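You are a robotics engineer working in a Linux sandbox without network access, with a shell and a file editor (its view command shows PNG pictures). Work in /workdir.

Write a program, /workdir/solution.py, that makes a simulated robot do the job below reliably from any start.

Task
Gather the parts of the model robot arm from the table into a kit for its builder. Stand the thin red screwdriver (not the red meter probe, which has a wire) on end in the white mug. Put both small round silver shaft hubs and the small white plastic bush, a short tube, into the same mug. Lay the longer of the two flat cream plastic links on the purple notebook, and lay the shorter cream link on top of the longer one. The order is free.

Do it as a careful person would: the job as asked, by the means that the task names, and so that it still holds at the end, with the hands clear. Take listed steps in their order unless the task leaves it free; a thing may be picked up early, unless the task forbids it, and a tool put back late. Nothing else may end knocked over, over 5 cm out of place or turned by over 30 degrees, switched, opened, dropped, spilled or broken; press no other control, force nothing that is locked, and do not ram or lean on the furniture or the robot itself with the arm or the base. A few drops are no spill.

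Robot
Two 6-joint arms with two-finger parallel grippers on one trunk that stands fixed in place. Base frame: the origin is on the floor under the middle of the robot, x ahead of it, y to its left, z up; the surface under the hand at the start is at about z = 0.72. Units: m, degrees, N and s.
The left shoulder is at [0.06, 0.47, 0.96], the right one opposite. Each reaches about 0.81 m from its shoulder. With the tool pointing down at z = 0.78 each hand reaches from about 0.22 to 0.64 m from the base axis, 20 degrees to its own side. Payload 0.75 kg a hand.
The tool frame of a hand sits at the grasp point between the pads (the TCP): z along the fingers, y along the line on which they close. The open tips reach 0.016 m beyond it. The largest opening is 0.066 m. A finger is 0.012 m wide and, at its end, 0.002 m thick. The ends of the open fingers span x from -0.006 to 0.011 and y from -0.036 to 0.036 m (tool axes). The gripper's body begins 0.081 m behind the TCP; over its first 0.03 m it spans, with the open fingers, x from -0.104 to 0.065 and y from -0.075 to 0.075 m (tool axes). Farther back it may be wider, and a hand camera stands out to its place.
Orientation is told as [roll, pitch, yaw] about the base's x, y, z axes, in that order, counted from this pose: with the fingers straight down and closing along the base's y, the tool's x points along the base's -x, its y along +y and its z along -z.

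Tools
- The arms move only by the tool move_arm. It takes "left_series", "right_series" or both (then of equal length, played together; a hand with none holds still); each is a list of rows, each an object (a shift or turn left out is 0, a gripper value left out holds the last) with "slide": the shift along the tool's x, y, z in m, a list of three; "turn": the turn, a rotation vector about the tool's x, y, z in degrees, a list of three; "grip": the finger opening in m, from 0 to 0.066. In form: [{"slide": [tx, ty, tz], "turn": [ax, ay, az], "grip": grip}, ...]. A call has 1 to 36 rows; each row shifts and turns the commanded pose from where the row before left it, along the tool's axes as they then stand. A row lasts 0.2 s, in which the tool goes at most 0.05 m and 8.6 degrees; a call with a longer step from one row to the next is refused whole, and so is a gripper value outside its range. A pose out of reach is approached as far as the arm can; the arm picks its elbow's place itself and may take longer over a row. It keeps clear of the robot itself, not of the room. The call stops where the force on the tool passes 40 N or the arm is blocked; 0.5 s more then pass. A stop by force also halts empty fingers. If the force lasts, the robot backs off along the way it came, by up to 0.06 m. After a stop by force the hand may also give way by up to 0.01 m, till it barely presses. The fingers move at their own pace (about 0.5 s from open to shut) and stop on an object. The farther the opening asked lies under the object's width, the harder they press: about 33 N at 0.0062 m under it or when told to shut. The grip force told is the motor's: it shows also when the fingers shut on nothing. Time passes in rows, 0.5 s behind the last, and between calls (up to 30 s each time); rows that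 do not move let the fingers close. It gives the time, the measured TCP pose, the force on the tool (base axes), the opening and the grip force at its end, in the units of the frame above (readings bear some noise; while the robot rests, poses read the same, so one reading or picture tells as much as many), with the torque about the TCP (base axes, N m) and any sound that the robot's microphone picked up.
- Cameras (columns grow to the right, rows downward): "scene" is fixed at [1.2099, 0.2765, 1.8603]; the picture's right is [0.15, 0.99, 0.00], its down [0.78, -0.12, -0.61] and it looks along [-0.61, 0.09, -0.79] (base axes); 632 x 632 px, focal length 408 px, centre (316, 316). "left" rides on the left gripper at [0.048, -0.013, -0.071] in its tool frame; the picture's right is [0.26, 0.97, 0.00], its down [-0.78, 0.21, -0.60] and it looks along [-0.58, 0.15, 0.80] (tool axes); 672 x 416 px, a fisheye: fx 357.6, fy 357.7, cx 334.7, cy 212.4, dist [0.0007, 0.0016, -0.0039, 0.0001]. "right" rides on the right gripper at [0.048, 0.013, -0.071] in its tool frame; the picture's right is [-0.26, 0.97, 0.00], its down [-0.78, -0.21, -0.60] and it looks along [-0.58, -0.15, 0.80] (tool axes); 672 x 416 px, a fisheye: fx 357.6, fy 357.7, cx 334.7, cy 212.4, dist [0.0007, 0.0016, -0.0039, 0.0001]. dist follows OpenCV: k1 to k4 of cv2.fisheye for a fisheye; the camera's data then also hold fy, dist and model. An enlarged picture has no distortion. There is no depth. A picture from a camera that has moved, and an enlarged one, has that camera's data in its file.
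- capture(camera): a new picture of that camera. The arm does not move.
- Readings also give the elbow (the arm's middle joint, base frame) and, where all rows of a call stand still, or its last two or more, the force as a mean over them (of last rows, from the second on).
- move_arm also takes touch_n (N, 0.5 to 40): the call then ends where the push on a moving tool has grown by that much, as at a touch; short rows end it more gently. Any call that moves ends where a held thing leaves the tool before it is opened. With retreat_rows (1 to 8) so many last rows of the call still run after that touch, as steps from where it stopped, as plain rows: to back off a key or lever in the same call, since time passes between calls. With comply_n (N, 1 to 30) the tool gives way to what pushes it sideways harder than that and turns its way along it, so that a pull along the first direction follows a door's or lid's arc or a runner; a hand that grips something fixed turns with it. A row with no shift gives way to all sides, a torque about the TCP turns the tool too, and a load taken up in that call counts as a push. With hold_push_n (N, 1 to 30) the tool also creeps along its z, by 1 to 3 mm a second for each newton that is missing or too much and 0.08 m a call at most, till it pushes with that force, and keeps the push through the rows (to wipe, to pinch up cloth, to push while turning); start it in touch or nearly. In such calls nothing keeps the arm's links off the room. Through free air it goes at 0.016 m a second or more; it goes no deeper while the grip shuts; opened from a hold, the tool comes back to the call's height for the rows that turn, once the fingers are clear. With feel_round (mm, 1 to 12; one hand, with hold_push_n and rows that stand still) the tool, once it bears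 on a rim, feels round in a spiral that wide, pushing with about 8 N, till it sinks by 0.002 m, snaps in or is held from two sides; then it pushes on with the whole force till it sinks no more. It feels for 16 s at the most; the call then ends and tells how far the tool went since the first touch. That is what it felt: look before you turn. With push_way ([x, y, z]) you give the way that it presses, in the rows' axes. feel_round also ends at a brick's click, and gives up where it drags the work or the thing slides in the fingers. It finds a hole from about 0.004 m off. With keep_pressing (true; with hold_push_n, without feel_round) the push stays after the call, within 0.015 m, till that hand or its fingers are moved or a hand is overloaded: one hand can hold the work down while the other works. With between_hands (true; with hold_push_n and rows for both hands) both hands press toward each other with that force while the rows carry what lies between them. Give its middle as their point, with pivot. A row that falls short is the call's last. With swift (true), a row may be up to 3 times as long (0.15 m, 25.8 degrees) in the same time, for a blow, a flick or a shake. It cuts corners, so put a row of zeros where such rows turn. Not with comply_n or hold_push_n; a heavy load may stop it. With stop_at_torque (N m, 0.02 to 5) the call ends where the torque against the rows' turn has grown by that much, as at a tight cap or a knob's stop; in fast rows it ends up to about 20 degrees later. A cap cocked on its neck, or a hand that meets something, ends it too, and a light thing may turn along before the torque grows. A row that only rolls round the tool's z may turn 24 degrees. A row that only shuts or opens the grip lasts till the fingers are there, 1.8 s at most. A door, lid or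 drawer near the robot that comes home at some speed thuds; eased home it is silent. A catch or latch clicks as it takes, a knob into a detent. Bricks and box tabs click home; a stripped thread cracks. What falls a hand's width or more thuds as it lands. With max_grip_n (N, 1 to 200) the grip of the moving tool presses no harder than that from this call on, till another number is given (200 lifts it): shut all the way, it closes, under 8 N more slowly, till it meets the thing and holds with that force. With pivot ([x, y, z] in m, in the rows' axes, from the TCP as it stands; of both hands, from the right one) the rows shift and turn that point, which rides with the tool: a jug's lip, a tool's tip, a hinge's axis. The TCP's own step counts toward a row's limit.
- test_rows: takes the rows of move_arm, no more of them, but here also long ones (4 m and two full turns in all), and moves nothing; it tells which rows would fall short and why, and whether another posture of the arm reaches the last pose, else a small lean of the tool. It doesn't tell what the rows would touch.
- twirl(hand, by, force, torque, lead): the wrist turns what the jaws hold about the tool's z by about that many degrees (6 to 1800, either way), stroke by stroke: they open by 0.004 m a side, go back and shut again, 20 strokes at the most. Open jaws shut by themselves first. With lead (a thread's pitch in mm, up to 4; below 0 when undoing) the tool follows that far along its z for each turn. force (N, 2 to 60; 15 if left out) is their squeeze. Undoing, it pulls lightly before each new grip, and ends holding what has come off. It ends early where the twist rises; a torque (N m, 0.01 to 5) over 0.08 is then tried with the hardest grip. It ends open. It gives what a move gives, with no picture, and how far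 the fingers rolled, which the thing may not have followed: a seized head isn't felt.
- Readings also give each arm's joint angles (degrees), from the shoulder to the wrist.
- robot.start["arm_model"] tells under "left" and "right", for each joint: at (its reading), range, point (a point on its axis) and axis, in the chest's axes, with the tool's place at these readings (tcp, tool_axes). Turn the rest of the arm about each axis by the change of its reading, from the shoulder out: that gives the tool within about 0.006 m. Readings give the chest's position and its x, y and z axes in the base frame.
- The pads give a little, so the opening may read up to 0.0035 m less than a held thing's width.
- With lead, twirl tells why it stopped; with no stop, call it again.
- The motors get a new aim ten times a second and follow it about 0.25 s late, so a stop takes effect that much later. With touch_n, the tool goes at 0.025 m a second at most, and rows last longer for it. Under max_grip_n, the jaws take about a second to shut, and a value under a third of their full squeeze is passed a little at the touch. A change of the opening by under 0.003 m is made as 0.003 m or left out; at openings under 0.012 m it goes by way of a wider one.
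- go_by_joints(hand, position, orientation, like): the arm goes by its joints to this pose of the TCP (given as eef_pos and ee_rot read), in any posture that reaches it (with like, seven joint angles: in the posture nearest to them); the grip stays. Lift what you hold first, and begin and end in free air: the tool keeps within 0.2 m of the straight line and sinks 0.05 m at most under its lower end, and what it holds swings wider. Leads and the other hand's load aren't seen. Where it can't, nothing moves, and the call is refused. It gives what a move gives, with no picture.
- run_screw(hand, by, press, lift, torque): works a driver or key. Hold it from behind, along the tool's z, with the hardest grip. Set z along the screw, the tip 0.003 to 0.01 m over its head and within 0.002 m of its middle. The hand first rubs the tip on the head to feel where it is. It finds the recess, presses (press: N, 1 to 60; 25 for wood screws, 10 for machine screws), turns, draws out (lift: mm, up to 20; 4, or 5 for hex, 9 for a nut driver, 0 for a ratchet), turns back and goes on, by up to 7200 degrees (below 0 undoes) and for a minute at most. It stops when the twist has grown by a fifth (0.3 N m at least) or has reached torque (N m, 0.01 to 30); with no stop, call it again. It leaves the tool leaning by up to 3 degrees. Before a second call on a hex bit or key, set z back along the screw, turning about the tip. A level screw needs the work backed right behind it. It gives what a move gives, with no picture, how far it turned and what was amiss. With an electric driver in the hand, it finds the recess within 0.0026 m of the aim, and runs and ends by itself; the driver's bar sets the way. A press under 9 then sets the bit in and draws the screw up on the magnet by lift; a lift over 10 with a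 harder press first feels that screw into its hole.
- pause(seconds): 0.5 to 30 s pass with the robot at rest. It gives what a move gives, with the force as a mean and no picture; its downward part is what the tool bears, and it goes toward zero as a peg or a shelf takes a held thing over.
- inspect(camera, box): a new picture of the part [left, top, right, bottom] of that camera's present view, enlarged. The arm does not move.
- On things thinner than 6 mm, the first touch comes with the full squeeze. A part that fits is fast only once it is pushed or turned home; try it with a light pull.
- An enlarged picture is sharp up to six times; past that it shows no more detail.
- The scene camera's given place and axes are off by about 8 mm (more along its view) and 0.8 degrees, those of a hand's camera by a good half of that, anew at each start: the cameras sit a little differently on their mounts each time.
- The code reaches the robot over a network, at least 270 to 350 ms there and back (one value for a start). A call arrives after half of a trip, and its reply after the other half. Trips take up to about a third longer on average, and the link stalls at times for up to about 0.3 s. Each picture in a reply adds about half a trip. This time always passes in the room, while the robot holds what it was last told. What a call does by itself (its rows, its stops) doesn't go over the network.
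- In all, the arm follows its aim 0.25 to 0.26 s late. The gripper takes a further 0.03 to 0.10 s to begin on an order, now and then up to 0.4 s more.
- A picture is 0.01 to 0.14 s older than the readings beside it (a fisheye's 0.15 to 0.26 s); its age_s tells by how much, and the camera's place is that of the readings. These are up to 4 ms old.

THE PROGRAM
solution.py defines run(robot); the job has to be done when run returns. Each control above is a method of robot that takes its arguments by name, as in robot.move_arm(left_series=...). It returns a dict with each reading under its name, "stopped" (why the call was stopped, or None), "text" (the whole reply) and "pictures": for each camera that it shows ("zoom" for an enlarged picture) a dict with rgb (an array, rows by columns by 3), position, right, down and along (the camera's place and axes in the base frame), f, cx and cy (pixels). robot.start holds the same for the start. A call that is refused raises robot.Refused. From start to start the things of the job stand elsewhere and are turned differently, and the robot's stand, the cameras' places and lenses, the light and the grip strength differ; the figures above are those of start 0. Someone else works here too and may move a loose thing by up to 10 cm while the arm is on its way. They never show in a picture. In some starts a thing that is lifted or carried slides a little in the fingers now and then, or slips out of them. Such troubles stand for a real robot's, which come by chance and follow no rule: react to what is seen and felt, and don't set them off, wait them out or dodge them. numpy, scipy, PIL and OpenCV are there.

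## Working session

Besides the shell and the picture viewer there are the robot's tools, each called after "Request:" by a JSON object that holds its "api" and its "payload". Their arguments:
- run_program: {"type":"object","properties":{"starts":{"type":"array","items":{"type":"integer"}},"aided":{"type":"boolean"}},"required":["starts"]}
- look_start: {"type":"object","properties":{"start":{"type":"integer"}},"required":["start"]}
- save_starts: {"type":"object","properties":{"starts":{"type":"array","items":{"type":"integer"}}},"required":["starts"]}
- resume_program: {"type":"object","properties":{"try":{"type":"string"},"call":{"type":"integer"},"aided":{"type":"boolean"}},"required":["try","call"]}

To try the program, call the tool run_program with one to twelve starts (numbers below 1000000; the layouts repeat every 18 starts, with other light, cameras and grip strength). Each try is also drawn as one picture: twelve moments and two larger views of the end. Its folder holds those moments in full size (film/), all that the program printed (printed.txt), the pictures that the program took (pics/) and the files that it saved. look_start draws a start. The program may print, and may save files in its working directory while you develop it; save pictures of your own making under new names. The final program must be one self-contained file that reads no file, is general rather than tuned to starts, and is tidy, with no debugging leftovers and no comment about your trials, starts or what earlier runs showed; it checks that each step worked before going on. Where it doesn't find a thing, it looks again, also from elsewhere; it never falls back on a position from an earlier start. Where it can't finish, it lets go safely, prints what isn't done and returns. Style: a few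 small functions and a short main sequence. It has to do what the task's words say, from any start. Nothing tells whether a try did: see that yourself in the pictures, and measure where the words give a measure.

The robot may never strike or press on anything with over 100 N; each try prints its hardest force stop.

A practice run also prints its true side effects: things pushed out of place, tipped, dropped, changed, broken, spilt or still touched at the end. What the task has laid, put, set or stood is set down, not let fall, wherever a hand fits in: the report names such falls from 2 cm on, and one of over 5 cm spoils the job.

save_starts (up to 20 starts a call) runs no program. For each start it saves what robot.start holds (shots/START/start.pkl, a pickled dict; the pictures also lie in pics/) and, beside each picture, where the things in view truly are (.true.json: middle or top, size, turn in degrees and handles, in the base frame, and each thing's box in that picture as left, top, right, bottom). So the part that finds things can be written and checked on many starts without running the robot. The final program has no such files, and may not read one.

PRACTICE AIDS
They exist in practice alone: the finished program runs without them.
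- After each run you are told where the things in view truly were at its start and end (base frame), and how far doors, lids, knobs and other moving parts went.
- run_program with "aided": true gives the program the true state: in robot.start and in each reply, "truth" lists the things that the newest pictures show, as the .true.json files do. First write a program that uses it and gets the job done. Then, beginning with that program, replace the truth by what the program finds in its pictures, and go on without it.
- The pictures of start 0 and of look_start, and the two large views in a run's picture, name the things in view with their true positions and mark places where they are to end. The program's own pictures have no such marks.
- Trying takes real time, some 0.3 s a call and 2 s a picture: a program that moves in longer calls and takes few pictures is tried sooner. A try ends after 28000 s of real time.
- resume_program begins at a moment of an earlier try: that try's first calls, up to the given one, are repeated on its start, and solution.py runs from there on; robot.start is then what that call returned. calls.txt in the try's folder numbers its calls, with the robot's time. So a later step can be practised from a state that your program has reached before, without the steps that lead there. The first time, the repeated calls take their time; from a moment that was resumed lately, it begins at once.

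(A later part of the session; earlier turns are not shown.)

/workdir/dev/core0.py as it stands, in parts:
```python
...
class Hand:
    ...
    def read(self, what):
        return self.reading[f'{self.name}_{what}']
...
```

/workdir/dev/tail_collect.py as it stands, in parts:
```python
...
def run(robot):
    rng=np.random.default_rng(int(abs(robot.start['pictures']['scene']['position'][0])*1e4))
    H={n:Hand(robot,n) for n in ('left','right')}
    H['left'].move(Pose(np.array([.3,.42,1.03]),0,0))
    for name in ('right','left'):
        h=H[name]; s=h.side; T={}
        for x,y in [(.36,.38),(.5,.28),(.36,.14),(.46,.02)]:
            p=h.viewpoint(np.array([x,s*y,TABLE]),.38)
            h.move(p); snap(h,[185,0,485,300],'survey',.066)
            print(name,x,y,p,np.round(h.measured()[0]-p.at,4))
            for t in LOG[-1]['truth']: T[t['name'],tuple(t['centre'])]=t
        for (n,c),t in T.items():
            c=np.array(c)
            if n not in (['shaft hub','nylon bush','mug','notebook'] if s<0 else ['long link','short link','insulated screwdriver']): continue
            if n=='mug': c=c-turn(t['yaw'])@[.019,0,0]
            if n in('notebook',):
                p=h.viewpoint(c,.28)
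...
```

```bash
cd /workdir; cat dev/util.py dev/gt.py dev/tile.py dev/summ.py; ls runs/006_start22 runs/006_start22/pics; cat runs/006_start22/printed.txt | head -50
```

```text
import pickle, json, numpy as np, cv2, itertools
from scipy.spatial.transform import Rotation as Rot
from scipy.optimize import least_squares
def camRp(c): 
    R=np.array([c['right'],c['down'],c['along']]).T
    u,_,vt=np.linalg.svd(R)
    return u@vt, np.array(c['position'],float)
def proj(c,R,p,X):
    v=(np.asarray(X)-p)@R
    if c.get('model')=='fisheye':
        r=np.hypot(v[...,0],v[...,1]); th=np.arctan2(r,v[...,2]); k=c['dist']
        d=th*(1+k[0]*th**2+k[1]*th**4+k[2]*th**6+k[3]*th**8)/np.maximum(r,1e-9)
        return np.stack([c['f']*d*v[...,0]+c['cx'],c['fy']*d*v[...,1]+c['cy']],-1)
    return np.stack([c['f']*v[...,0]/v[...,2]+c['cx'],c['f']*v[...,1]/v[...,2]+c['cy']],-1)
def corners(t):
    s=np.array(list(itertools.product([-.5,.5],repeat=3)))*t['size']
    return Rot.from_euler('z',t['yaw'],degrees=True).apply(s)+t['centre']
def fit_true(c,things,names=None):
    R0,p0=camRp(c)
    ts=[t for t in things if 'box' in t and 'size' in t and t.get('tilt',0)<3 and t['name'] not in('motor stand',)]
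    def res(x):
        R=Rot.from_rotvec(x[:3]).as_matrix()@R0; p=p0+x[3:]
        out=[]
        for t in ts:
            u=proj(c,R,p,corners(t))
            out+=list(np.r_[u.min(0),u.max(0)]-t['box'])
        return np.r_[out,x[3:]/0.02]
    s=least_squares(res,np.zeros(6),loss='soft_l1')
    return s.x, res(s.x), ts
"""True camera pose of a picture from the true places of the things."""
import sys; sys.path.insert(0,'/workdir/dev')
from util import *
from scipy.ndimage import map_coordinates
def ring(x,r,z,n=40):
    a=np.arange(n)*2*np.pi/n
    return np.c_[x+r*np.cos(a),r*np.sin(a),np.full(n,z)]
def link(L):
    a=-L/2+.022; b=L/2-.013
    return [np.vstack([ring(a,.022,0),ring(a,.022,.01),ring(b,.013,0),ring(b,.013,.01)])]
def tube(x0,x1,r,z,n=24):
    a=np.arange(n)*2*np.pi/n
    return np.vstack([np.c_[np.full(n,x),r*np.cos(a),z+r*np.sin(a)] for x in (x0,x1)])
def box(a,b,h): return np.array(list(itertools.product([-a/2,a/2],[-b/2,b/2],[0,h])))
MOD={'long link':link(.145),'short link':link(.11),'shaft hub':[np.vstack([ring(0,.01,0),ring(0,.01,.008)])],
 'nylon bush':[tube(-.013,.013,.01,.01)],'mug':[np.vstack([ring(-.019,.039,.003),ring(-.019,.039,.094)])],
 'notebook':[box(.15,.21,.013)+[0.0,0,0.002]],'insulated screwdriver':[tube(-.0725,.0025,.006,.006)[:,[1,0,2]]], 'circuit board':[box(.07,.05,.002)+[0,0,.006]]}
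def sil(P,c,step=0.003):
    S=c[:2]+(P[:,:2]-c[:2])*((c[2]-.72)/(c[2]-P[:,2]))[:,None]
    idx=cv2.convexHull(S.astype(np.float32),returnPoints=False)[:,0]
    H=P[np.r_[idx,idx[0]]]; Hs=S[np.r_[idx,idx[0]]]
    d=np.r_[0,np.cumsum(np.linalg.norm(np.diff(Hs,axis=0),axis=1))]
    s=np.arange(0,d[-1],max(step,d[-1]/80) if d[-1]>.1 else d[-1]/24)
    f=lambda s:np.stack([np.interp(s%d[-1],d,H[:,k]) for k in range(3)],1)
    return f(s),f(s+.0005)
def world(t):
    if t['name']=='wiring sheet': 
        return [np.array(t['corners'])]
    return [Rot.from_euler('z',t['yaw'],degrees=True).apply(P)+[t['centre'][0],t['centre'][1],.72] for P in MOD[t['name']]]
def fingers(rgb):
    m=(rgb.max(2)<110)&(rgb.max(2).astype(int)-rgb.min(2)<28)
    m=cv2.morphologyEx(m.astype(np.uint8),cv2.MORPH_OPEN,np.ones((9,9)))
    return cv2.dilate(m,np.ones((13,13)))>0
def fit_cam(c,things,draw=None,x0=None):
    R0,p0=camRp(c); rgb=c['rgb']; img=cv2.GaussianBlur(rgb.astype(np.float32),(0,0),1.0)
    bad=fingers(rgb); H,W=bad.shape
    ts=[t for t in things if (t['name'] in MOD or t['name']=='wiring sheet') and t.get('tilt',0)<4]
    pose=lambda x:(Rot.from_rotvec(x[:3]).as_matrix()@R0,p0+x[3:])
    X=[sil(P,p0) for t in ts for P in world(t)]
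    wt=np.concatenate([np.full(len(a[0]),{'notebook':.3,'circuit board':.3,'wiring sheet':.3,'mug':.6}.get(t['name'],1)) for a,t in zip(X,ts)])
    A=np.vstack([a for a,b in X]); B=np.vstack([b for a,b in X])
    # coarse: rotation search on oriented edges
    g=cv2.GaussianBlur(rgb.astype(np.float32),(0,0),2.0)
    gx=cv2.Sobel(g,-1,1,0)/8; gy=cv2.Sobel(g,-1,0,1)/8
    Z=((gx+1j*gy)**2).sum(2)/((gx**2+gy**2).sum(2)+25); Z[bad]=0
    def score(x):
        R,p=pose(x); u=proj(c,R,p,A); t=proj(c,R,p,B)-u; t=(t[:,0]+1j*t[:,1]); t/=abs(t)+1e-9
        i=np.round(u).astype(int); ok=(i[:,0]>=0)&(i[:,0]<W)&(i[:,1]>=0)&(i[:,1]<H)
        return -(Z[i[ok,1],i[ok,0]]*np.conj(t[ok]**2)).real.sum()
    if x0 is None:
        lever=R0@np.array([0,0,0.]) 
        best=[]
        for rx in np.arange(-7,7.1,.7):
            for ry in np.arange(-7,7.1,.7):
                for rz in np.arange(-6,6.1,2):
                    x=np.r_[np.radians([rx,ry,rz]),0,0,0]; best.append((score(x),x))
        best.sort(key=lambda a:-a[0]); starts=[b[1] for b in best[:4]]
    else: starts=[x0]
    out=[]
    for x in starts:
      for rng in [8,6,4,3,2,2]:
        R,p=pose(x); u=proj(c,R,p,A); t=proj(c,R,p,B)-u; t/=np.linalg.norm(t,axis=1)[:,None]+1e-9; n=t[:,::-1]*[1,-1]
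        s=np.arange(-rng-.5,rng+.51,.25); U=u[:,None]+n[:,None]*s[None,:,None]
        ok=(u[:,0]>rng+2)&(u[:,0]<W-rng-2)&(u[:,1]>rng+2)&(u[:,1]<H-rng-2)
        i=np.clip(np.round(u).astype(int),0,[W-1,H-1]); ok&=~bad[i[:,1],i[:,0]]
        pr=np.stack([map_coordinates(img[...,k],[U[...,1],U[...,0]],order=1) for k in range(3)],-1)
        d=np.linalg.norm(pr[:,4:]-pr[:,:-4],axis=-1); k=d.argmax(1); ok&=(d.max(1)>10)&(k>0)&(k<d.shape[1]-1)
        tgt=u+n*s[2:-2][k][:,None]
        f=lambda x:np.r_[(((proj(c,*pose(x),A[ok])-tgt[ok])*n[ok]).sum(1)*wt[ok]),x[3:]/.01]
        sol=least_squares(f,x,loss='cauchy',f_scale=.7); x=sol.x
      out.append(((np.abs(f(x)[:-3]/wt[ok])<1).sum(),x,sol,ok))
    cnt,x,sol,ok=max(out,key=lambda a:a[0])
    sd=np.sqrt(np.diag(np.linalg.pinv(sol.jac.T@sol.jac)))*2
    if draw is not None:
        im=rgb[...,::-1].copy()
        for q,o in zip(proj(c,*pose(x),A),ok):
            if np.abs(q).max()<1e4: cv2.circle(im,tuple(np.round(q).astype(int)),1,(0,255,0) if o else (255,0,0),-1)
        cv2.imwrite(draw,im)
    return x,cnt,ok.sum(),sd
def Rtool(rot): return Rot.from_euler('xyz',rot,degrees=True).as_matrix()@np.diag([-1,1,-1])
if __name__=='__main__':
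    np.set_printoptions(precision=1,suppress=True,linewidth=200)
    for run in sys.argv[1:]:
        D=pickle.load(open(run+'/log.pkl','rb')); res=[]
        for k,e in enumerate(D['log']):
            x,cnt,n,sd=fit_cam(e['pic'],e['truth'],f'dev/o_{k:02d}.png')
            h=e['hand']; tcp=np.array(e['read'][h+'_eef_pos']); R0,p0=camRp(e['pic'])
            dt=p0+x[3:]+Rot.from_rotvec(x[:3]).apply(tcp-p0)-tcp
            print(k,h,e['cmd'],'rot',np.degrees(x[:3]),'cam',x[3:]*1e3,'tcp',dt*1e3,cnt,n,'sd',np.degrees(sd[:3]).max().round(1),(sd[3:].max()*1e3).round(1))
            res.append((x,cnt,n,sd))
        pickle.dump(res,open(run+'/gt.pkl','wb'))
import sys, cv2, numpy as np
out,cols,w=sys.argv[1],int(sys.argv[2]),int(sys.argv[3])
ims=[]
for f in sys.argv[4:]:
    im=cv2.imread(f); s=w/im.shape[1]; im=cv2.resize(im,None,fx=s,fy=s,interpolation=cv2.INTER_AREA if s<1 else cv2.INTER_CUBIC)
    cv2.putText(im,'/'.join(f.split('/')[1:2])[-10:]+' '+f.split('/')[-1][:-4],(3,14),0,0.45,(0,255,255),1); ims.append(im)
rows=[]
for i in range(0,len(ims),cols):
    r=ims[i:i+cols]; h=max(x.shape[0] for x in r)
    r=[cv2.copyMakeBorder(x,0,h-x.shape[0],0,w-x.shape[1],0) for x in r]; r+= [np.zeros_like(r[0])]*(cols-len(r))
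    rows.append(np.hstack(r))
cv2.imwrite(out,np.vstack(rows))
import pickle, json, numpy as np
names=['insulated screwdriver','mug','shaft hub','nylon bush','long link','short link','notebook']
for i in range(18):
    s=pickle.load(open(f'shots/{i}/start.pkl','rb'))
    print('---',i,s['left_eef_pos'],s['left_ee_rot'],s['right_eef_pos'],s['right_ee_rot'],s['chest position'], s['pictures']['scene']['position'], s['pictures']['scene']['f'])
    seen=set()
    for c in ['scene','left','right']:
        for t in json.load(open(f'shots/{i}/pics/000_{c}.true.json'))['things']:
            k=(t['name'],tuple(t['centre']))
            if k in seen: continue
            seen.add(k)
            if t['name'] in names: print('   ',t['name'],t['centre'],t['size'],t['yaw'],t['tilt'],t['foot_top_z'],t.get('handles',''), c, t.get('box'))
    print('    others:',sorted(set(k[0] for k in seen if k[0] not in names)))
runs/006_start22:
calls.txt
film
film.png
log.pkl
pics
printed.txt
solution.py

runs/006_start22/pics:
000_left.json
000_left.png
000_right.json
000_right.png
000_scene.json
000_scene.png
003_zoom.json
003_zoom.png
006_zoom.json
006_zoom.png
008_zoom.json
008_zoom.png
011_zoom.json
011_zoom.png
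015_zoom.json
015_zoom.png
017_zoom.json
017_zoom.png
021_zoom.json
021_zoom.png
023_zoom.json
023_zoom.png
027_zoom.json
027_zoom.png
029_zoom.json
029_zoom.png
033_zoom.json
033_zoom.png
035_zoom.json
035_zoom.png
038_zoom.json
038_zoom.png
042_zoom.json
042_zoom.png
044_zoom.json
044_zoom.png
047_zoom.json
047_zoom.png
049_zoom.json
049_zoom.png
053_zoom.json
053_zoom.png
055_zoom.json
055_zoom.png
059_zoom.json
059_zoom.png
061_zoom.json
061_zoom.png
065_zoom.json
065_zoom.png
067_zoom.json
067_zoom.png
right 0.36 0.38 Pose(at=array([ 0.339326  , -0.36140619,  1.01450126]), yaw=45, pitch=20) [ 0.0031  0.0035 -0.0057]
right 0.5 0.28 Pose(at=array([ 0.47521802, -0.26739058,  1.01450126]), yaw=60, pitch=20) [-0.0008 -0.0024  0.0053]
right 0.36 0.14 Pose(at=array([ 0.33521802, -0.12739058,  1.01450126]), yaw=60, pitch=20) [ 0.0018 -0.0026 -0.0076]
right 0.46 0.02 Pose(at=array([ 0.40481563, -0.03395943,  1.01028255]), yaw=165, pitch=30) [ 0.0011  0.0012 -0.0151]
mug [0.0009 0.0009 0.0073] (np.float64(-90.00000000000003), 0) [0.5, 1.1, -89.9]
mug [0.0024 0.002  0.0088] (np.float64(-90.00000000000003), 0) [0.6, 1.1, -89.9]
shaft hub [0.0052 0.0053 0.0097] (np.float64(-59.99999999999999), 0) [1.1, 0.5, -60.2]
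shaft hub [0.0054 0.006  0.0104] (np.float64(-59.99999999999999), 0) [1.1, 0.5, -60.1]
shaft hub [0.0057 0.0023 0.0107] (np.float64(-90.00000000000003), 0) [0.5, 0.6, -89.8]
shaft hub [0.0056 0.0028 0.0117] (np.float64(-90.00000000000003), 0) [0.5, 0.6, -89.9]
nylon bush [0.0025 0.0033 0.0091] (np.float64(22.0), 0) [0.5, -1.0, 22.0]
nylon bush [0.0024 0.0035 0.009 ] (np.float64(22.0), 0) [0.5, -1.0, 22.0]
left 0.36 0.38 Pose(at=array([0.33897393, 0.36221558, 1.01485087]), yaw=-45, pitch=20) [-0.0017 -0.      0.0005]
left 0.5 0.28 Pose(at=array([0.47508743, 0.26826352, 1.01485087]), yaw=-60, pitch=20) [-0.0015  0.0024  0.0015]
left 0.36 0.14 Pose(at=array([0.33508743, 0.12826352, 1.01485087]), yaw=-60, pitch=20) [ 0.0026  0.0024 -0.0097]
left 0.46 0.02 Pose(at=array([0.40562193, 0.03384069, 1.01076946]), yaw=-165, pitch=30) [ 0.0003 -0.0004 -0.0153]
insulated screwdriver [ 0.0038 -0.0035  0.007 ] (np.float64(74.0), 0) [-0.7, 0.8, 74.0]
insulated screwdriver [ 0.004  -0.0035  0.0071] (np.float64(74.0), 0) [-0.8, 0.7, 73.9]
long link [ 0.0031 -0.002   0.0092] (np.float64(94.00000000000003), 0) [-0.3, 0.6, 93.9]
long link [ 0.0035 -0.0025  0.0088] (np.float64(94.00000000000003), 0) [-0.3, 0.6, 93.9]
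short link [-0.0024 -0.0038  0.0099] (np.float64(66.00000000000001), 0) [-0.5, 0.4, 66.1]
short link [-0.0008 -0.0043  0.0087] (np.float64(66.00000000000001), 0) [-0.5, 0.4, 66.1]
```

```bash
cd /workdir; python dev/tile.py dev/m0.png 4 440 $(ls runs/006_start22/pics/*zoom.png | head -12); python dev/tile.py dev/m1.png 4 440 $(ls runs/006_start22/pics/*zoom.png | tail -11)
```

```text
(no output)
```

View /workdir/dev/m0.png

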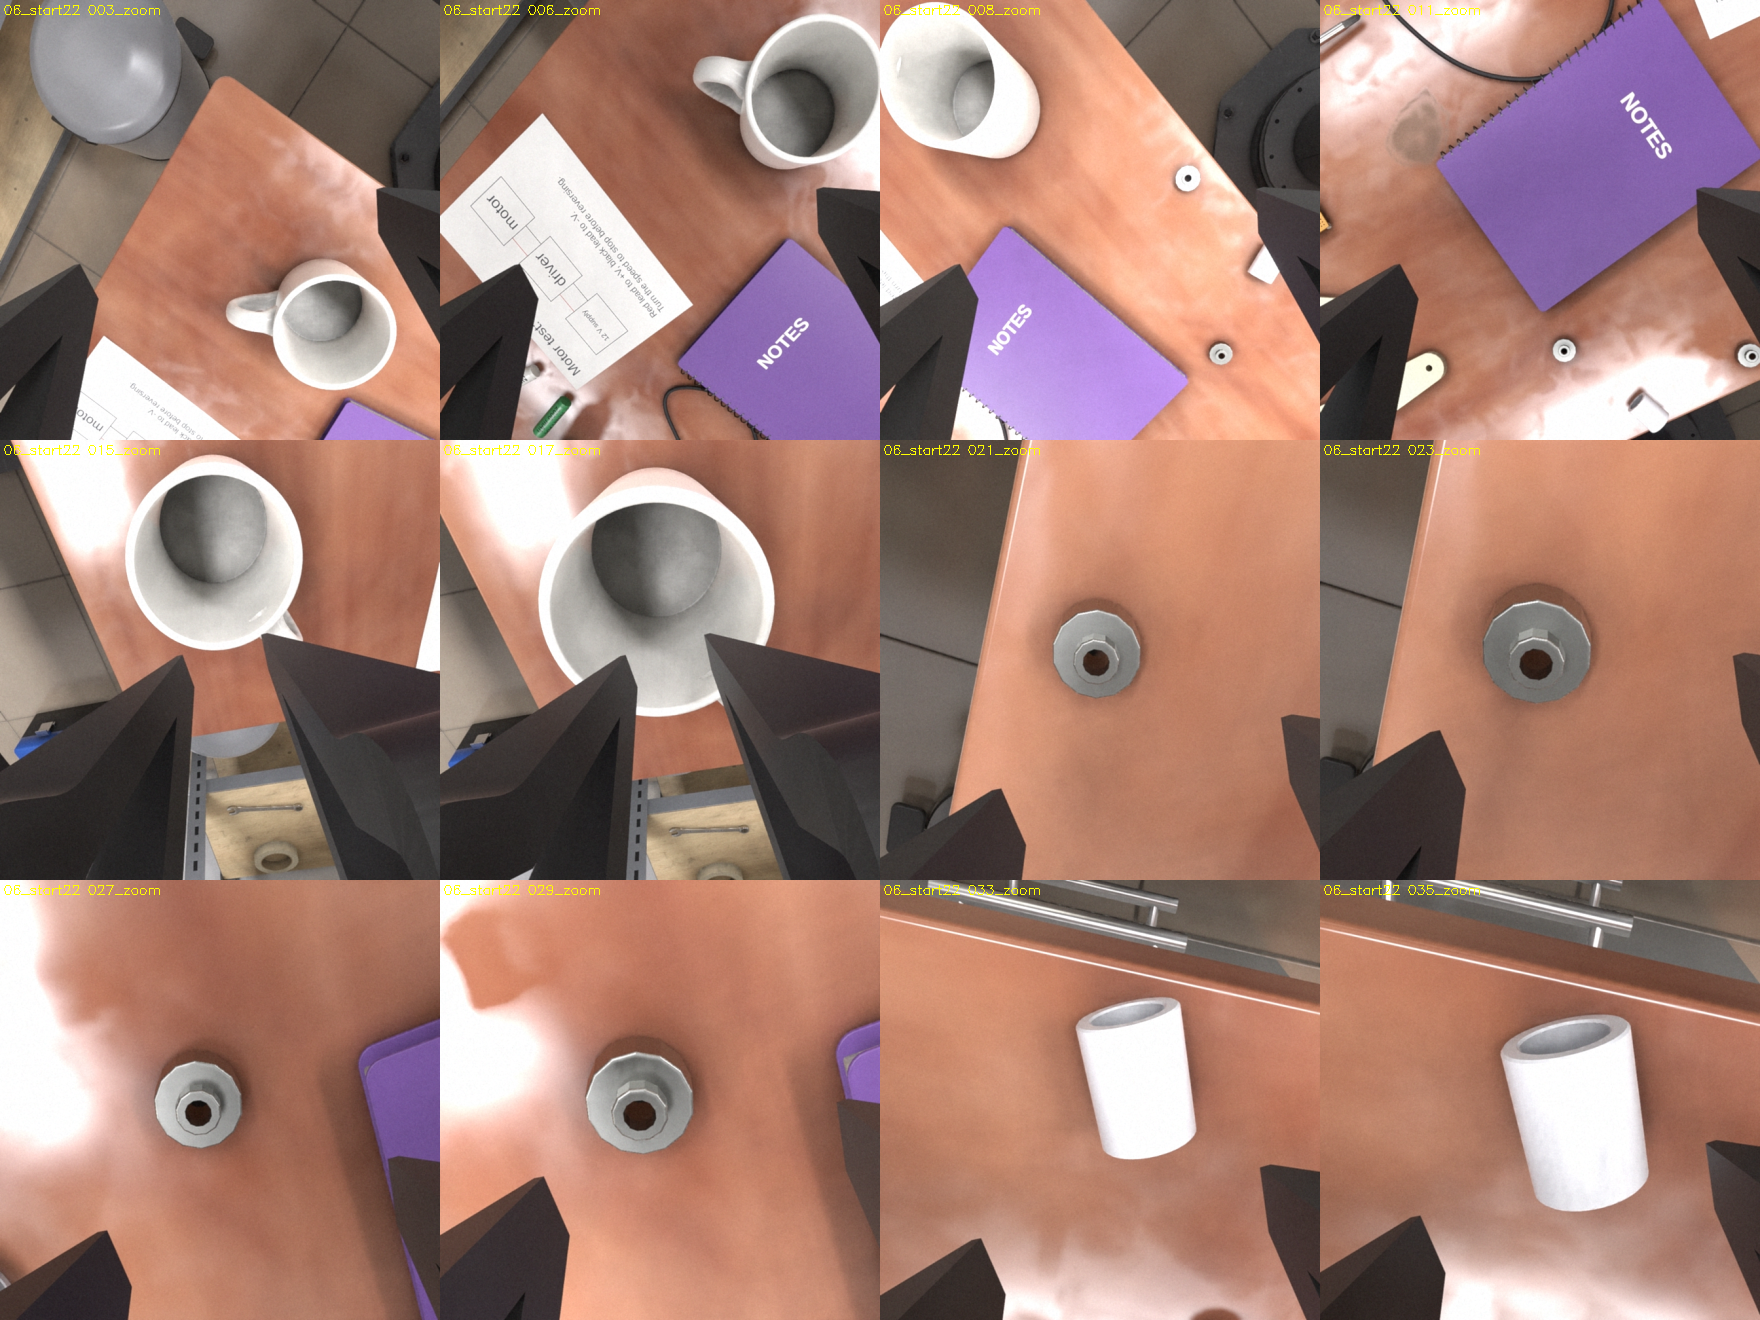

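View /workdir/dev/m1.png

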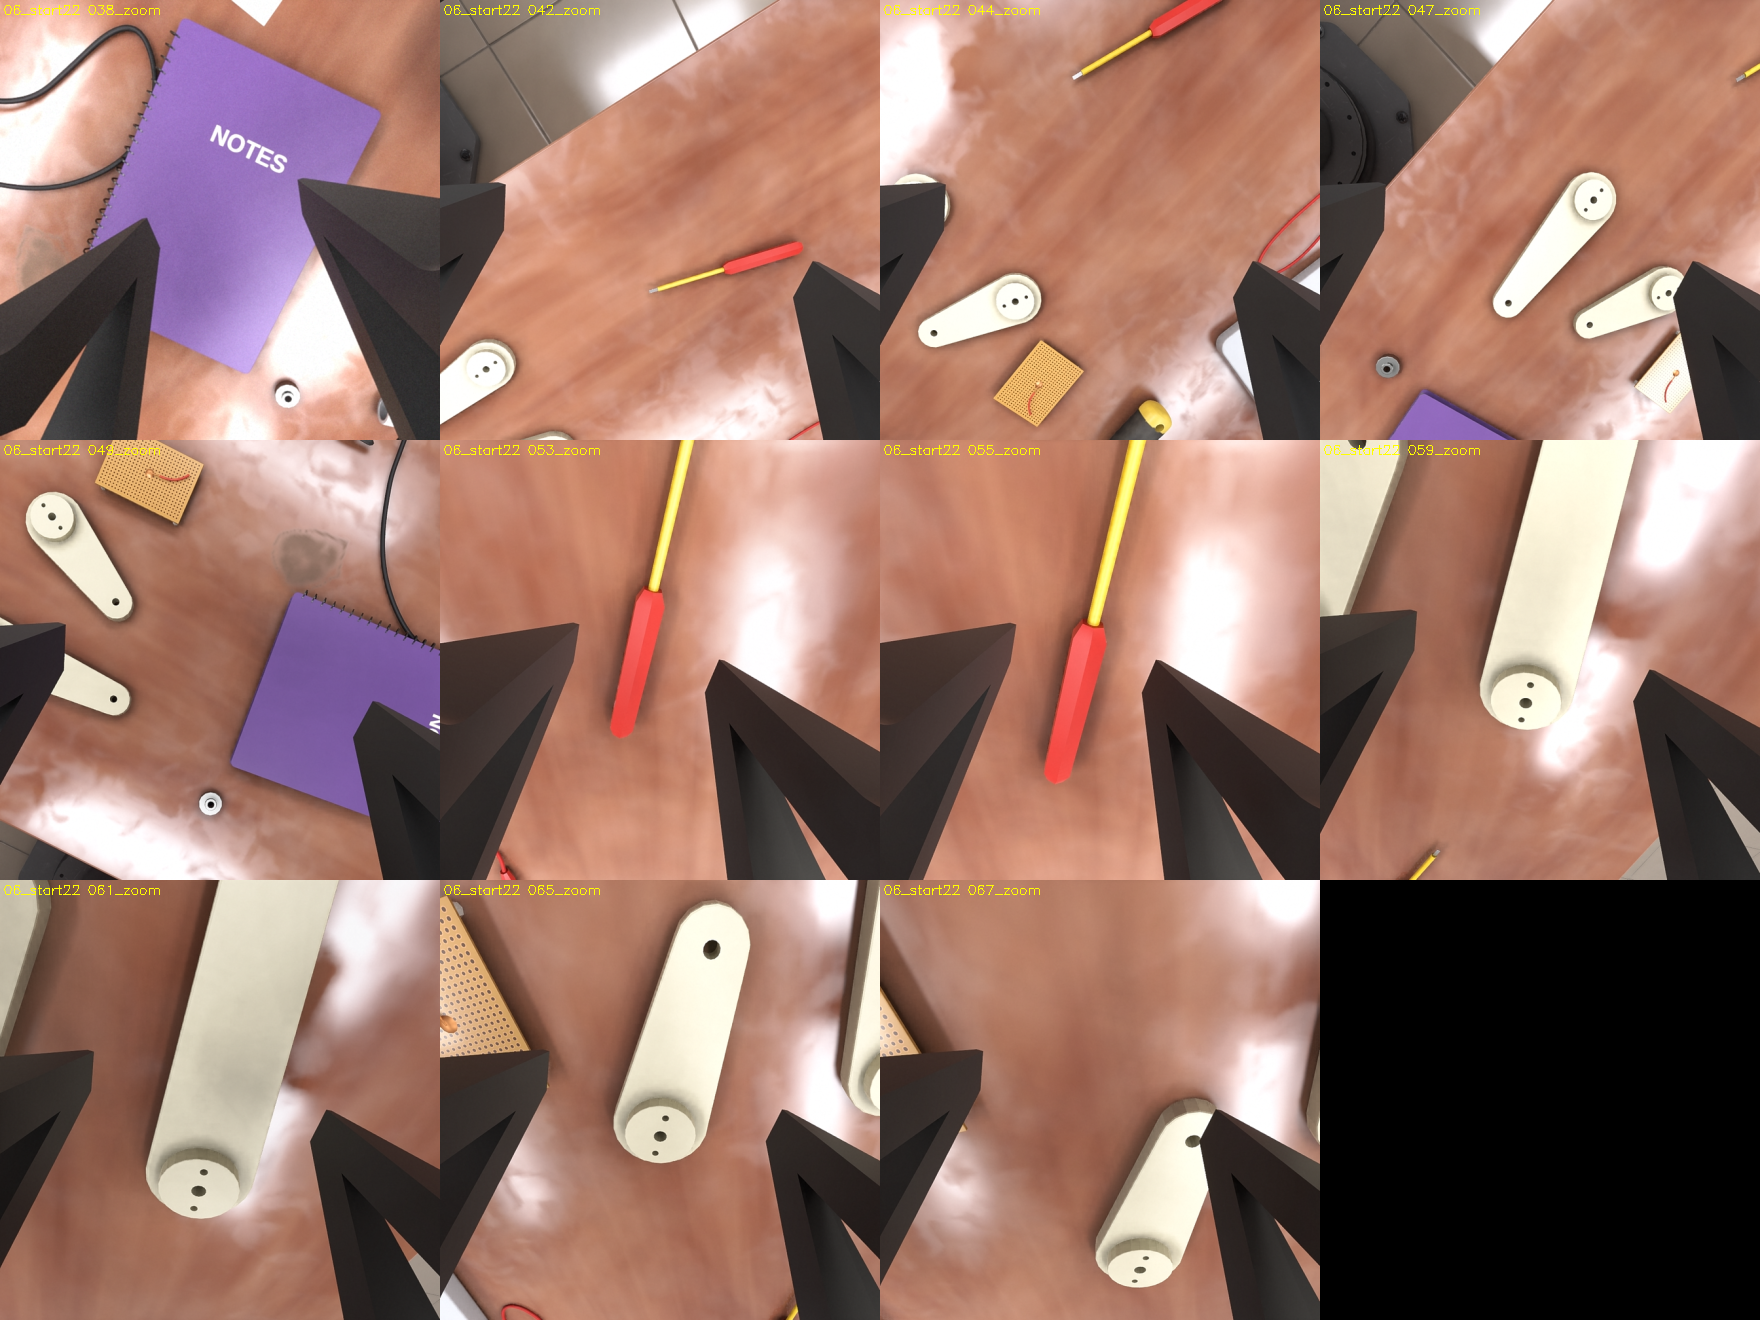

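```bash
cd /workdir; sed -i 's/\[(.36,.38),(.5,.28),(.36,.14),(.46,.02)\]/[(.32,.40),(.48,.40),(.48,.24),(.32,.24),(.32,.08),(.48,.08)]/; s/^            print(name,x,y,p.*$//; s/; print(n,np.round(h.measured.*$//; s/T\[t\[.name.\],tuple(t\[.centre.\])\]=t/T[t["name"],tuple(t["centre"])]=t/' dev/tail_collect.py; sed -i 's/h.move(p); snap(h,\[185/if p is None: continue\n            h.move(p); snap(h,[185/' dev/tail_collect.py; cat dev/core0.py dev/tail_collect.py > solution.py; python -c "import ast;ast.parse(open('solution.py').read())"; python dev/summ.py | grep -E "^---|others" | cut -c1-260 | head -8
```

```text
--- 0 [0.3047, 0.1808, 1.0896] [0.5, 0.5, 0.0] [0.3427, -0.0877, 1.0002] [-0.6, 0.4, 0.1] [0.0001, 0.0, 0.9599] [1.2099 0.2765 1.8603] 408.1
    others: ['circuit board', 'iron cord', 'motor stand', 'spray button', 'wiring sheet']
--- 1 [0.2859, 0.0525, 1.0808] [0.6, 0.3, -0.1] [0.3127, -0.1658, 1.0459] [-0.3, 0.4, 0.1] [-0.0001, -0.0001, 0.96] [ 0.9993 -0.5138  1.6268] 440.0
    others: ['motor stand']
--- 2 [0.365, 0.2053, 1.0289] [0.5, 0.4, -0.1] [0.3346, -0.1171, 1.0334] [-0.5, 0.3, -0.1] [0.0001, 0.0001, 0.96] [ 1.0574 -0.7551  1.8567] 634.5
    others: ['circuit board', 'motor stand']
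--- 3 [0.3395, 0.1013, 0.9999] [0.7, 0.4, 0.0] [0.3233, -0.1439, 1.0007] [-0.6, 0.4, 0.1] [0.0001, 0.0001, 0.9599] [0.9191 0.7681 1.8502] 439.1
    others: ['circuit board', 'cross screwdriver', 'motor stand']
```

Request:
{"api": "run_program", "payload": {"starts": [19,20,21,23,24,25], "aided": true}}

```text
start 19: the program ran to its end; ended at 103 s after 60 calls; force stops 0; side effects: none; picture: runs/007_start19/film.png
truly, at the start (base frame, m): insulated screwdriver middle [0.384, 0.364, 0.726], turned 43.0 degrees; mug middle [0.43, -0.388, 0.767], turned 175.0 degrees; motor stand middle [0.797, 0.854, 0.799], turned -98.0 degrees; shaft hub middle [0.311, -0.153, 0.726], turned -138.0 degrees; shaft hub middle [0.404, -0.24, 0.726], turned -127.0 degrees; nylon bush middle [0.32, -0.308, 0.73], turned -130.0 degrees; long link middle [0.328, 0.056, 0.728], turned -53.0 degrees; notebook middle [0.516, -0.078, 0.729], turned 89.0 degrees; short link middle [0.497, 0.22, 0.728], turned -145.0 degrees; circuit board middle [0.57, 0.11, 0.726], turned -85.0 degrees; spray button middle [0.74, -0.23, 0.844], slid to -0.0 (shut 0.0, open 0.006); cross screwdriver middle [0.68, 0.07, 0.735], turned -86.0 degrees; wiring sheet middle [0.6, -0.38, 0.72], its own corners [[0.533, -0.27, 0.72], [0.519, -0.48, 0.721], [0.666, -0.49, 0.721], [0.681, -0.281, 0.72]], 100% lying open; iron cord middle [0.681, -0.109, 0.726]
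truly, at the end (base frame, m): insulated screwdriver middle [0.384, 0.364, 0.726], turned 43.0 degrees; mug middle [0.43, -0.388, 0.767], turned 175.0 degrees; motor stand middle [0.797, 0.854, 0.799], turned -98.0 degrees; shaft hub middle [0.311, -0.153, 0.726], turned -138.0 degrees; shaft hub middle [0.404, -0.24, 0.726], turned -127.0 degrees; nylon bush middle [0.32, -0.308, 0.73], turned -130.0 degrees; long link middle [0.328, 0.056, 0.728], turned -53.0 degrees; notebook middle [0.516, -0.078, 0.729], turned 89.0 degrees; short link middle [0.422, 0.168, 0.728], turned -143.0 degrees; wiring sheet middle [0.6, -0.38, 0.72], its own corners [[0.533, -0.27, 0.72], [0.519, -0.48, 0.721], [0.666, -0.49, 0.721], [0.681, -0.281, 0.72]], 100% lying open; test probe middle [0.554, 0.64, 0.726], turned -90.0 degrees
truly, parts that move: spray button slides from 0 (shut) to 6 (open) mm: -0 at the start, -0 to -0 on the way, -0 at the end; space bar slides from 0 (shut) to 2 (open) mm: -0 at the start, -0 to -0 on the way, -0 at the end; enter key slides from 0 (shut) to 2 (open) mm: -0 at the start, -0 to -0 on the way, -0 at the end

start 20: the program ran to its end; ended at 99 s after 63 calls; force stops 0; side effects: none; picture: runs/007_start20/film.png
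truly, at the start (base frame, m): insulated screwdriver middle [0.398, 0.385, 0.726], turned 162.0 degrees; mug middle [0.357, -0.332, 0.767], turned -100.0 degrees; motor stand middle [0.847, 0.854, 0.799], turned -98.0 degrees; shaft hub middle [0.355, -0.188, 0.726], turned 161.0 degrees; shaft hub middle [0.356, -0.034, 0.726], turned 33.0 degrees; nylon bush middle [0.448, -0.12, 0.73], turned 60.0 degrees; long link middle [0.375, 0.163, 0.728], turned 40.0 degrees; notebook middle [0.561, -0.104, 0.729], turned 5.0 degrees; short link middle [0.509, 0.135, 0.728], turned -62.0 degrees; circuit board middle [0.62, 0.11, 0.726], turned -85.0 degrees
truly, at the end (base frame, m): insulated screwdriver middle [0.398, 0.385, 0.726], turned 162.0 degrees; mug middle [0.357, -0.332, 0.767], turned -100.0 degrees; motor stand middle [0.847, 0.854, 0.799], turned -98.0 degrees; shaft hub middle [0.355, -0.188, 0.726], turned 161.0 degrees; shaft hub middle [0.356, -0.034, 0.726], turned 33.0 degrees; nylon bush middle [0.448, -0.12, 0.73], turned 60.0 degrees; long link middle [0.375, 0.163, 0.728], turned 40.0 degrees; notebook middle [0.561, -0.104, 0.729], turned 5.0 degrees; short link middle [0.509, 0.135, 0.728], turned -62.0 degrees; iron cord middle [0.733, -0.111, 0.726]; circuit board middle [0.62, 0.11, 0.726], turned -85.0 degrees; spray button middle [0.79, -0.23, 0.844], slid to -0.0 (shut 0.0, open 0.006); alcohol sprayer middle [0.79, -0.23, 0.776], turned -90.0 degrees; wiring sheet middle [0.65, -0.38, 0.72], its own corners [[0.583, -0.27, 0.72], [0.569, -0.48, 0.721], [0.716, -0.49, 0.721], [0.731, -0.281, 0.72]], 100% lying open; cross screwdriver middle [0.73, 0.07, 0.735], turned -86.0 degrees; rechargeable cell middle [0.77, -0.277, 0.727],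 turned -82.0 degrees
truly, parts that move: spray button slides from 0 (shut) to 6 (open) mm: -0 at the start, -0 to -0 on the way, -0 at the end; enter key slides from 0 (shut) to 2 (open) mm: -0 at the start, -0 to -0 on the way, -0 at the end

start 21: the program ran to its end; ended at 92 s after 55 calls; force stops 0; side effects: none; picture: runs/007_start21/film.png
truly, at the start (base frame, m): insulated screwdriver middle [0.277, 0.398, 0.726], turned 0.0 degrees; mug middle [0.395, -0.336, 0.767], turned 89.0 degrees; motor stand middle [0.797, 0.854, 0.799], turned -98.0 degrees; shaft hub middle [0.299, -0.009, 0.726], turned 151.0 degrees; shaft hub middle [0.292, -0.208, 0.726], turned -123.0 degrees; nylon bush middle [0.292, -0.332, 0.73], turned 89.0 degrees; long link middle [0.383, 0.206, 0.728], turned -21.0 degrees; notebook middle [0.502, -0.134, 0.729], turned 178.0 degrees; short link middle [0.52, 0.029, 0.728], turned 9.0 degrees; circuit board middle [0.57, 0.11, 0.726], turned -85.0 degrees; cross screwdriver middle [0.68, 0.07, 0.735], turned -86.0 degrees
truly, at the end (base frame, m): insulated screwdriver middle [0.277, 0.398, 0.726], turned 0.0 degrees; mug middle [0.395, -0.336, 0.767], turned 89.0 degrees; motor stand middle [0.797, 0.854, 0.799], turned -98.0 degrees; shaft hub middle [0.299, -0.009, 0.726], turned 151.0 degrees; shaft hub middle [0.292, -0.208, 0.726], turned -123.0 degrees; nylon bush middle [0.292, -0.332, 0.73], turned 89.0 degrees; long link middle [0.383, 0.206, 0.728], turned -21.0 degrees; notebook middle [0.502, -0.134, 0.729], turned 178.0 degrees; short link middle [0.52, 0.029, 0.728], turned 9.0 degrees; wiring sheet middle [0.6, -0.38, 0.72], its own corners [[0.533, -0.27, 0.72], [0.519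, -0.48, 0.721], [0.666, -0.49, 0.721], [0.681, -0.281, 0.72]], 100% lying open; test probe middle [0.554, 0.64, 0.726], turned -90.0 degrees
truly, parts that move: spray button slides from 0 (shut) to 6 (open) mm: -0 at the start, -0 to -0 on the way, -0 at the end; space bar slides from 0 (shut) to 2 (open) mm: -0 at the start, -0 to -0 on the way, -0 at the end; enter key slides from 0 (shut) to 2 (open) mm: -0 at the start, -0 to -0 on the way, -0 at the end
none short link

start 23: the program ran to its end; ended at 109 s after 61 calls; force stops 0; side effects: none; picture: runs/007_start23/film.png
truly, at the start (base frame, m): insulated screwdriver middle [0.467, 0.317, 0.726], turned 18.0 degrees; mug middle [0.432, -0.341, 0.767], turned 96.0 degrees; motor stand middle [0.797, 0.854, 0.799], turned -98.0 degrees; shaft hub middle [0.3, 0.047, 0.726], turned 6.0 degrees; shaft hub middle [0.424, -0.208, 0.726], turned 84.0 degrees; nylon bush middle [0.312, -0.269, 0.73], turned 163.0 degrees; long link middle [0.34, 0.209, 0.728], turned -168.0 degrees; notebook middle [0.468, -0.088, 0.726], turned -97.0 degrees; short link middle [0.388, 0.078, 0.728], turned -26.0 degrees; circuit board middle [0.57, 0.11, 0.726], turned -85.0 degrees; iron cord middle [0.682, -0.109, 0.726]; spray button middle [0.74, -0.23, 0.844], slid to -0.0 (shut 0.0, open 0.006)
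truly, at the end (base frame, m): insulated screwdriver middle [0.467, 0.317, 0.726], turned 18.0 degrees; mug middle [0.432, -0.341, 0.767], turned 96.0 degrees; motor stand middle [0.797, 0.854, 0.799], turned -98.0 degrees; shaft hub middle [0.3, 0.047, 0.726], turned 6.0 degrees; shaft hub middle [0.424, -0.208, 0.726], turned 84.0 degrees; nylon bush middle [0.312, -0.269, 0.73], turned 163.0 degrees; long link middle [0.34, 0.209, 0.728], turned -168.0 degrees; notebook middle [0.468, -0.088, 0.726], turned -97.0 degrees; short link middle [0.388, 0.078, 0.728], turned -26.0 degrees; wiring sheet middle [0.6, -0.38, 0.72], its own corners [[0.533, -0.27, 0.72], [0.519, -0.48, 0.721], [0.666, -0.49, 0.721], [0.681, -0.281, 0.72]], 100% lying open; test probe middle [0.554, 0.64, 0.726], turned -90.0 degrees
truly, parts that move: spray button slides from 0 (shut) to 6 (open) mm: -0 at the start, -0 to -0 on the way, -0 at the end; sprung minus contact slides from 0 (shut) to 4 (open) mm: -0 at the start, -0 to -0 on the way, -0 at the end; space bar slides from 0 (shut) to 2 (open) mm: -0 at the start, -0 to -0 on the way, -0 at the end; enter key slides from 0 (shut) to 2 (open) mm: -0 at the start, -0 to -0 on the way, -0 at the end

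start 24: the program ran to its end; ended at 109 s after 62 calls; force stops 0; side effects: none; picture: runs/007_start24/film.png
truly, at the start (base frame, m): insulated screwdriver middle [0.373, 0.299, 0.726], turned -30.0 degrees; mug middle [0.451, -0.413, 0.767], turned -128.0 degrees; motor stand middle [0.797, 0.854, 0.799], turned -98.0 degrees; shaft hub middle [0.295, -0.113, 0.726], turned 56.0 degrees; shaft hub middle [0.335, -0.168, 0.726], turned -50.0 degrees; nylon bush middle [0.342, -0.357, 0.73], turned -103.0 degrees; long link middle [0.32, 0.143, 0.728], turned 89.0 degrees; notebook middle [0.452, -0.136, 0.726], turned -173.0 degrees; short link middle [0.458, 0.119, 0.728], turned 7.0 degrees; circuit board middle [0.57, 0.11, 0.726], turned -85.0 degrees; cross screwdriver middle [0.68, 0.07, 0.735], turned -86.0 degrees
truly, at the end (base frame, m): insulated screwdriver middle [0.373, 0.299, 0.726], turned -30.0 degrees; mug middle [0.451, -0.413, 0.767], turned -128.0 degrees; motor stand middle [0.797, 0.854, 0.799], turned -98.0 degrees; shaft hub middle [0.295, -0.113, 0.726], turned 56.0 degrees; shaft hub middle [0.335, -0.168, 0.726], turned -50.0 degrees; nylon bush middle [0.342, -0.357, 0.73], turned -103.0 degrees; long link middle [0.32, 0.143, 0.728], turned 89.0 degrees; notebook middle [0.452, -0.136, 0.726], turned -173.0 degrees; short link middle [0.451, 0.172, 0.728], turned 18.0 degrees; wiring sheet middle [0.6, -0.38, 0.72], its own corners [[0.533, -0.27, 0.72], [0.519, -0.48, 0.721], [0.666, -0.49, 0.721], [0.681, -0.281, 0.72]], 100% lying open
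truly, parts that move: spray button slides from 0 (shut) to 6 (open) mm: -0 at the start, -0 to -0 on the way, -0 at the end; kitchen scale tare button slides from 0 (shut) to 2 (open) mm: -0 at the start, -0 to -0 on the way, -0 at the end; space bar slides from 0 (shut) to 2 (open) mm: -0 at the start, -0 to -0 on the way, -0 at the end; enter key slides from 0 (shut) to 2 (open) mm: -0 at the start, -0 to -0 on the way, -0 at the end

start 25: the program ran to its end; ended at 98 s after 61 calls; force stops 0; side effects: none; picture: runs/007_start25/film.png
truly, at the start (base frame, m): insulated screwdriver middle [0.375, 0.439, 0.726], turned -6.0 degrees; mug middle [0.399, -0.211, 0.767], turned -177.0 degrees; motor stand middle [0.847, 0.954, 0.799], turned -98.0 degrees; shaft hub middle [0.399, 0.038, 0.726], turned -134.0 degrees; shaft hub middle [0.413, -0.055, 0.726], turned 177.0 degrees; nylon bush middle [0.406, -0.103, 0.73], turned 81.0 degrees; long link middle [0.399, 0.254, 0.728], turned 124.0 degrees; notebook middle [0.557, -0.035, 0.729], turned 108.0 degrees; short link middle [0.508, 0.113, 0.728], turned 4.0 degrees; circuit board middle [0.62, 0.21, 0.726], turned -85.0 degrees
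truly, at the end (base frame, m): insulated screwdriver middle [0.375, 0.439, 0.726], turned -6.0 degrees; mug middle [0.399, -0.211, 0.767], turned -177.0 degrees; motor stand middle [0.847, 0.954, 0.799], turned -98.0 degrees; shaft hub middle [0.399, 0.038, 0.726], turned -134.0 degrees; shaft hub middle [0.413, -0.055, 0.726], turned 177.0 degrees; nylon bush middle [0.406, -0.103, 0.73], turned 81.0 degrees; long link middle [0.399, 0.254, 0.728], turned 124.0 degrees; notebook middle [0.557, -0.035, 0.729], turned 108.0 degrees; short link middle [0.508, 0.113, 0.728], turned 4.0 degrees; wiring sheet middle [0.65, -0.28, 0.72], its own corners [[0.584, -0.17, 0.72], [0.569, -0.38, 0.721], [0.716, -0.39, 0.721], [0.731, -0.18, 0.72]], 100% lying open; spray button middle [0.79, -0.13, 0.844], slid to -0.0 (shut 0.0, open 0.006); iron cord middle [0.733, -0.011, 0.726]; alcohol sprayer middle [0.79, -0.13, 0.776], turned -90.0 degrees; rechargeable cell middle [0.77, -0.177, 0.727], turned -82.0 degrees; circuit board middle [0.62, 0.21, 0.726], turned -85.0 degrees; rechargeable cell middle [0.77, -0.228, 0.727], turned -102.0 degrees
truly, parts that move: spray button slides from 0 (shut) to 6 (open) mm: -0 at the start, -0 to -0 on the way, -0 at the end
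```

```bash
cd /workdir; cat > dev/mlog.py <<'E'
import sys,pickle,cv2,numpy as np
out,tag,cols,w=sys.argv[1],sys.argv[2],int(sys.argv[3]),int(sys.argv[4]); ims=[]
for r in sys.argv[5:]:
    for k,e in enumerate(pickle.load(open(r+'/log.pkl','rb'))['log']):
        if (tag=='close' and e['tag']!='survey') or e['tag']==tag:
            im=cv2.resize(e['pic']['rgb'][...,::-1],(w,w),interpolation=cv2.INTER_AREA); cv2.putText(im,f'{r[-2:]}:{k}',(3,14),0,.45,(0,255,255),1); ims.append(im)
ims+=[ims[0]*0]*(-len(ims)%cols)
cv2.imwrite(out,np.vstack([np.hstack(ims[i:i+cols]) for i in range(0,len(ims),cols)]))
E
python dev/mlog.py dev/m0.png survey 12 165 runs/007_start{19,20,21,23,24,25}; python dev/mlog.py dev/m1.png close 12 165 runs/007_start{19,20,21,23,24,25}
```

```text
(no output)
```

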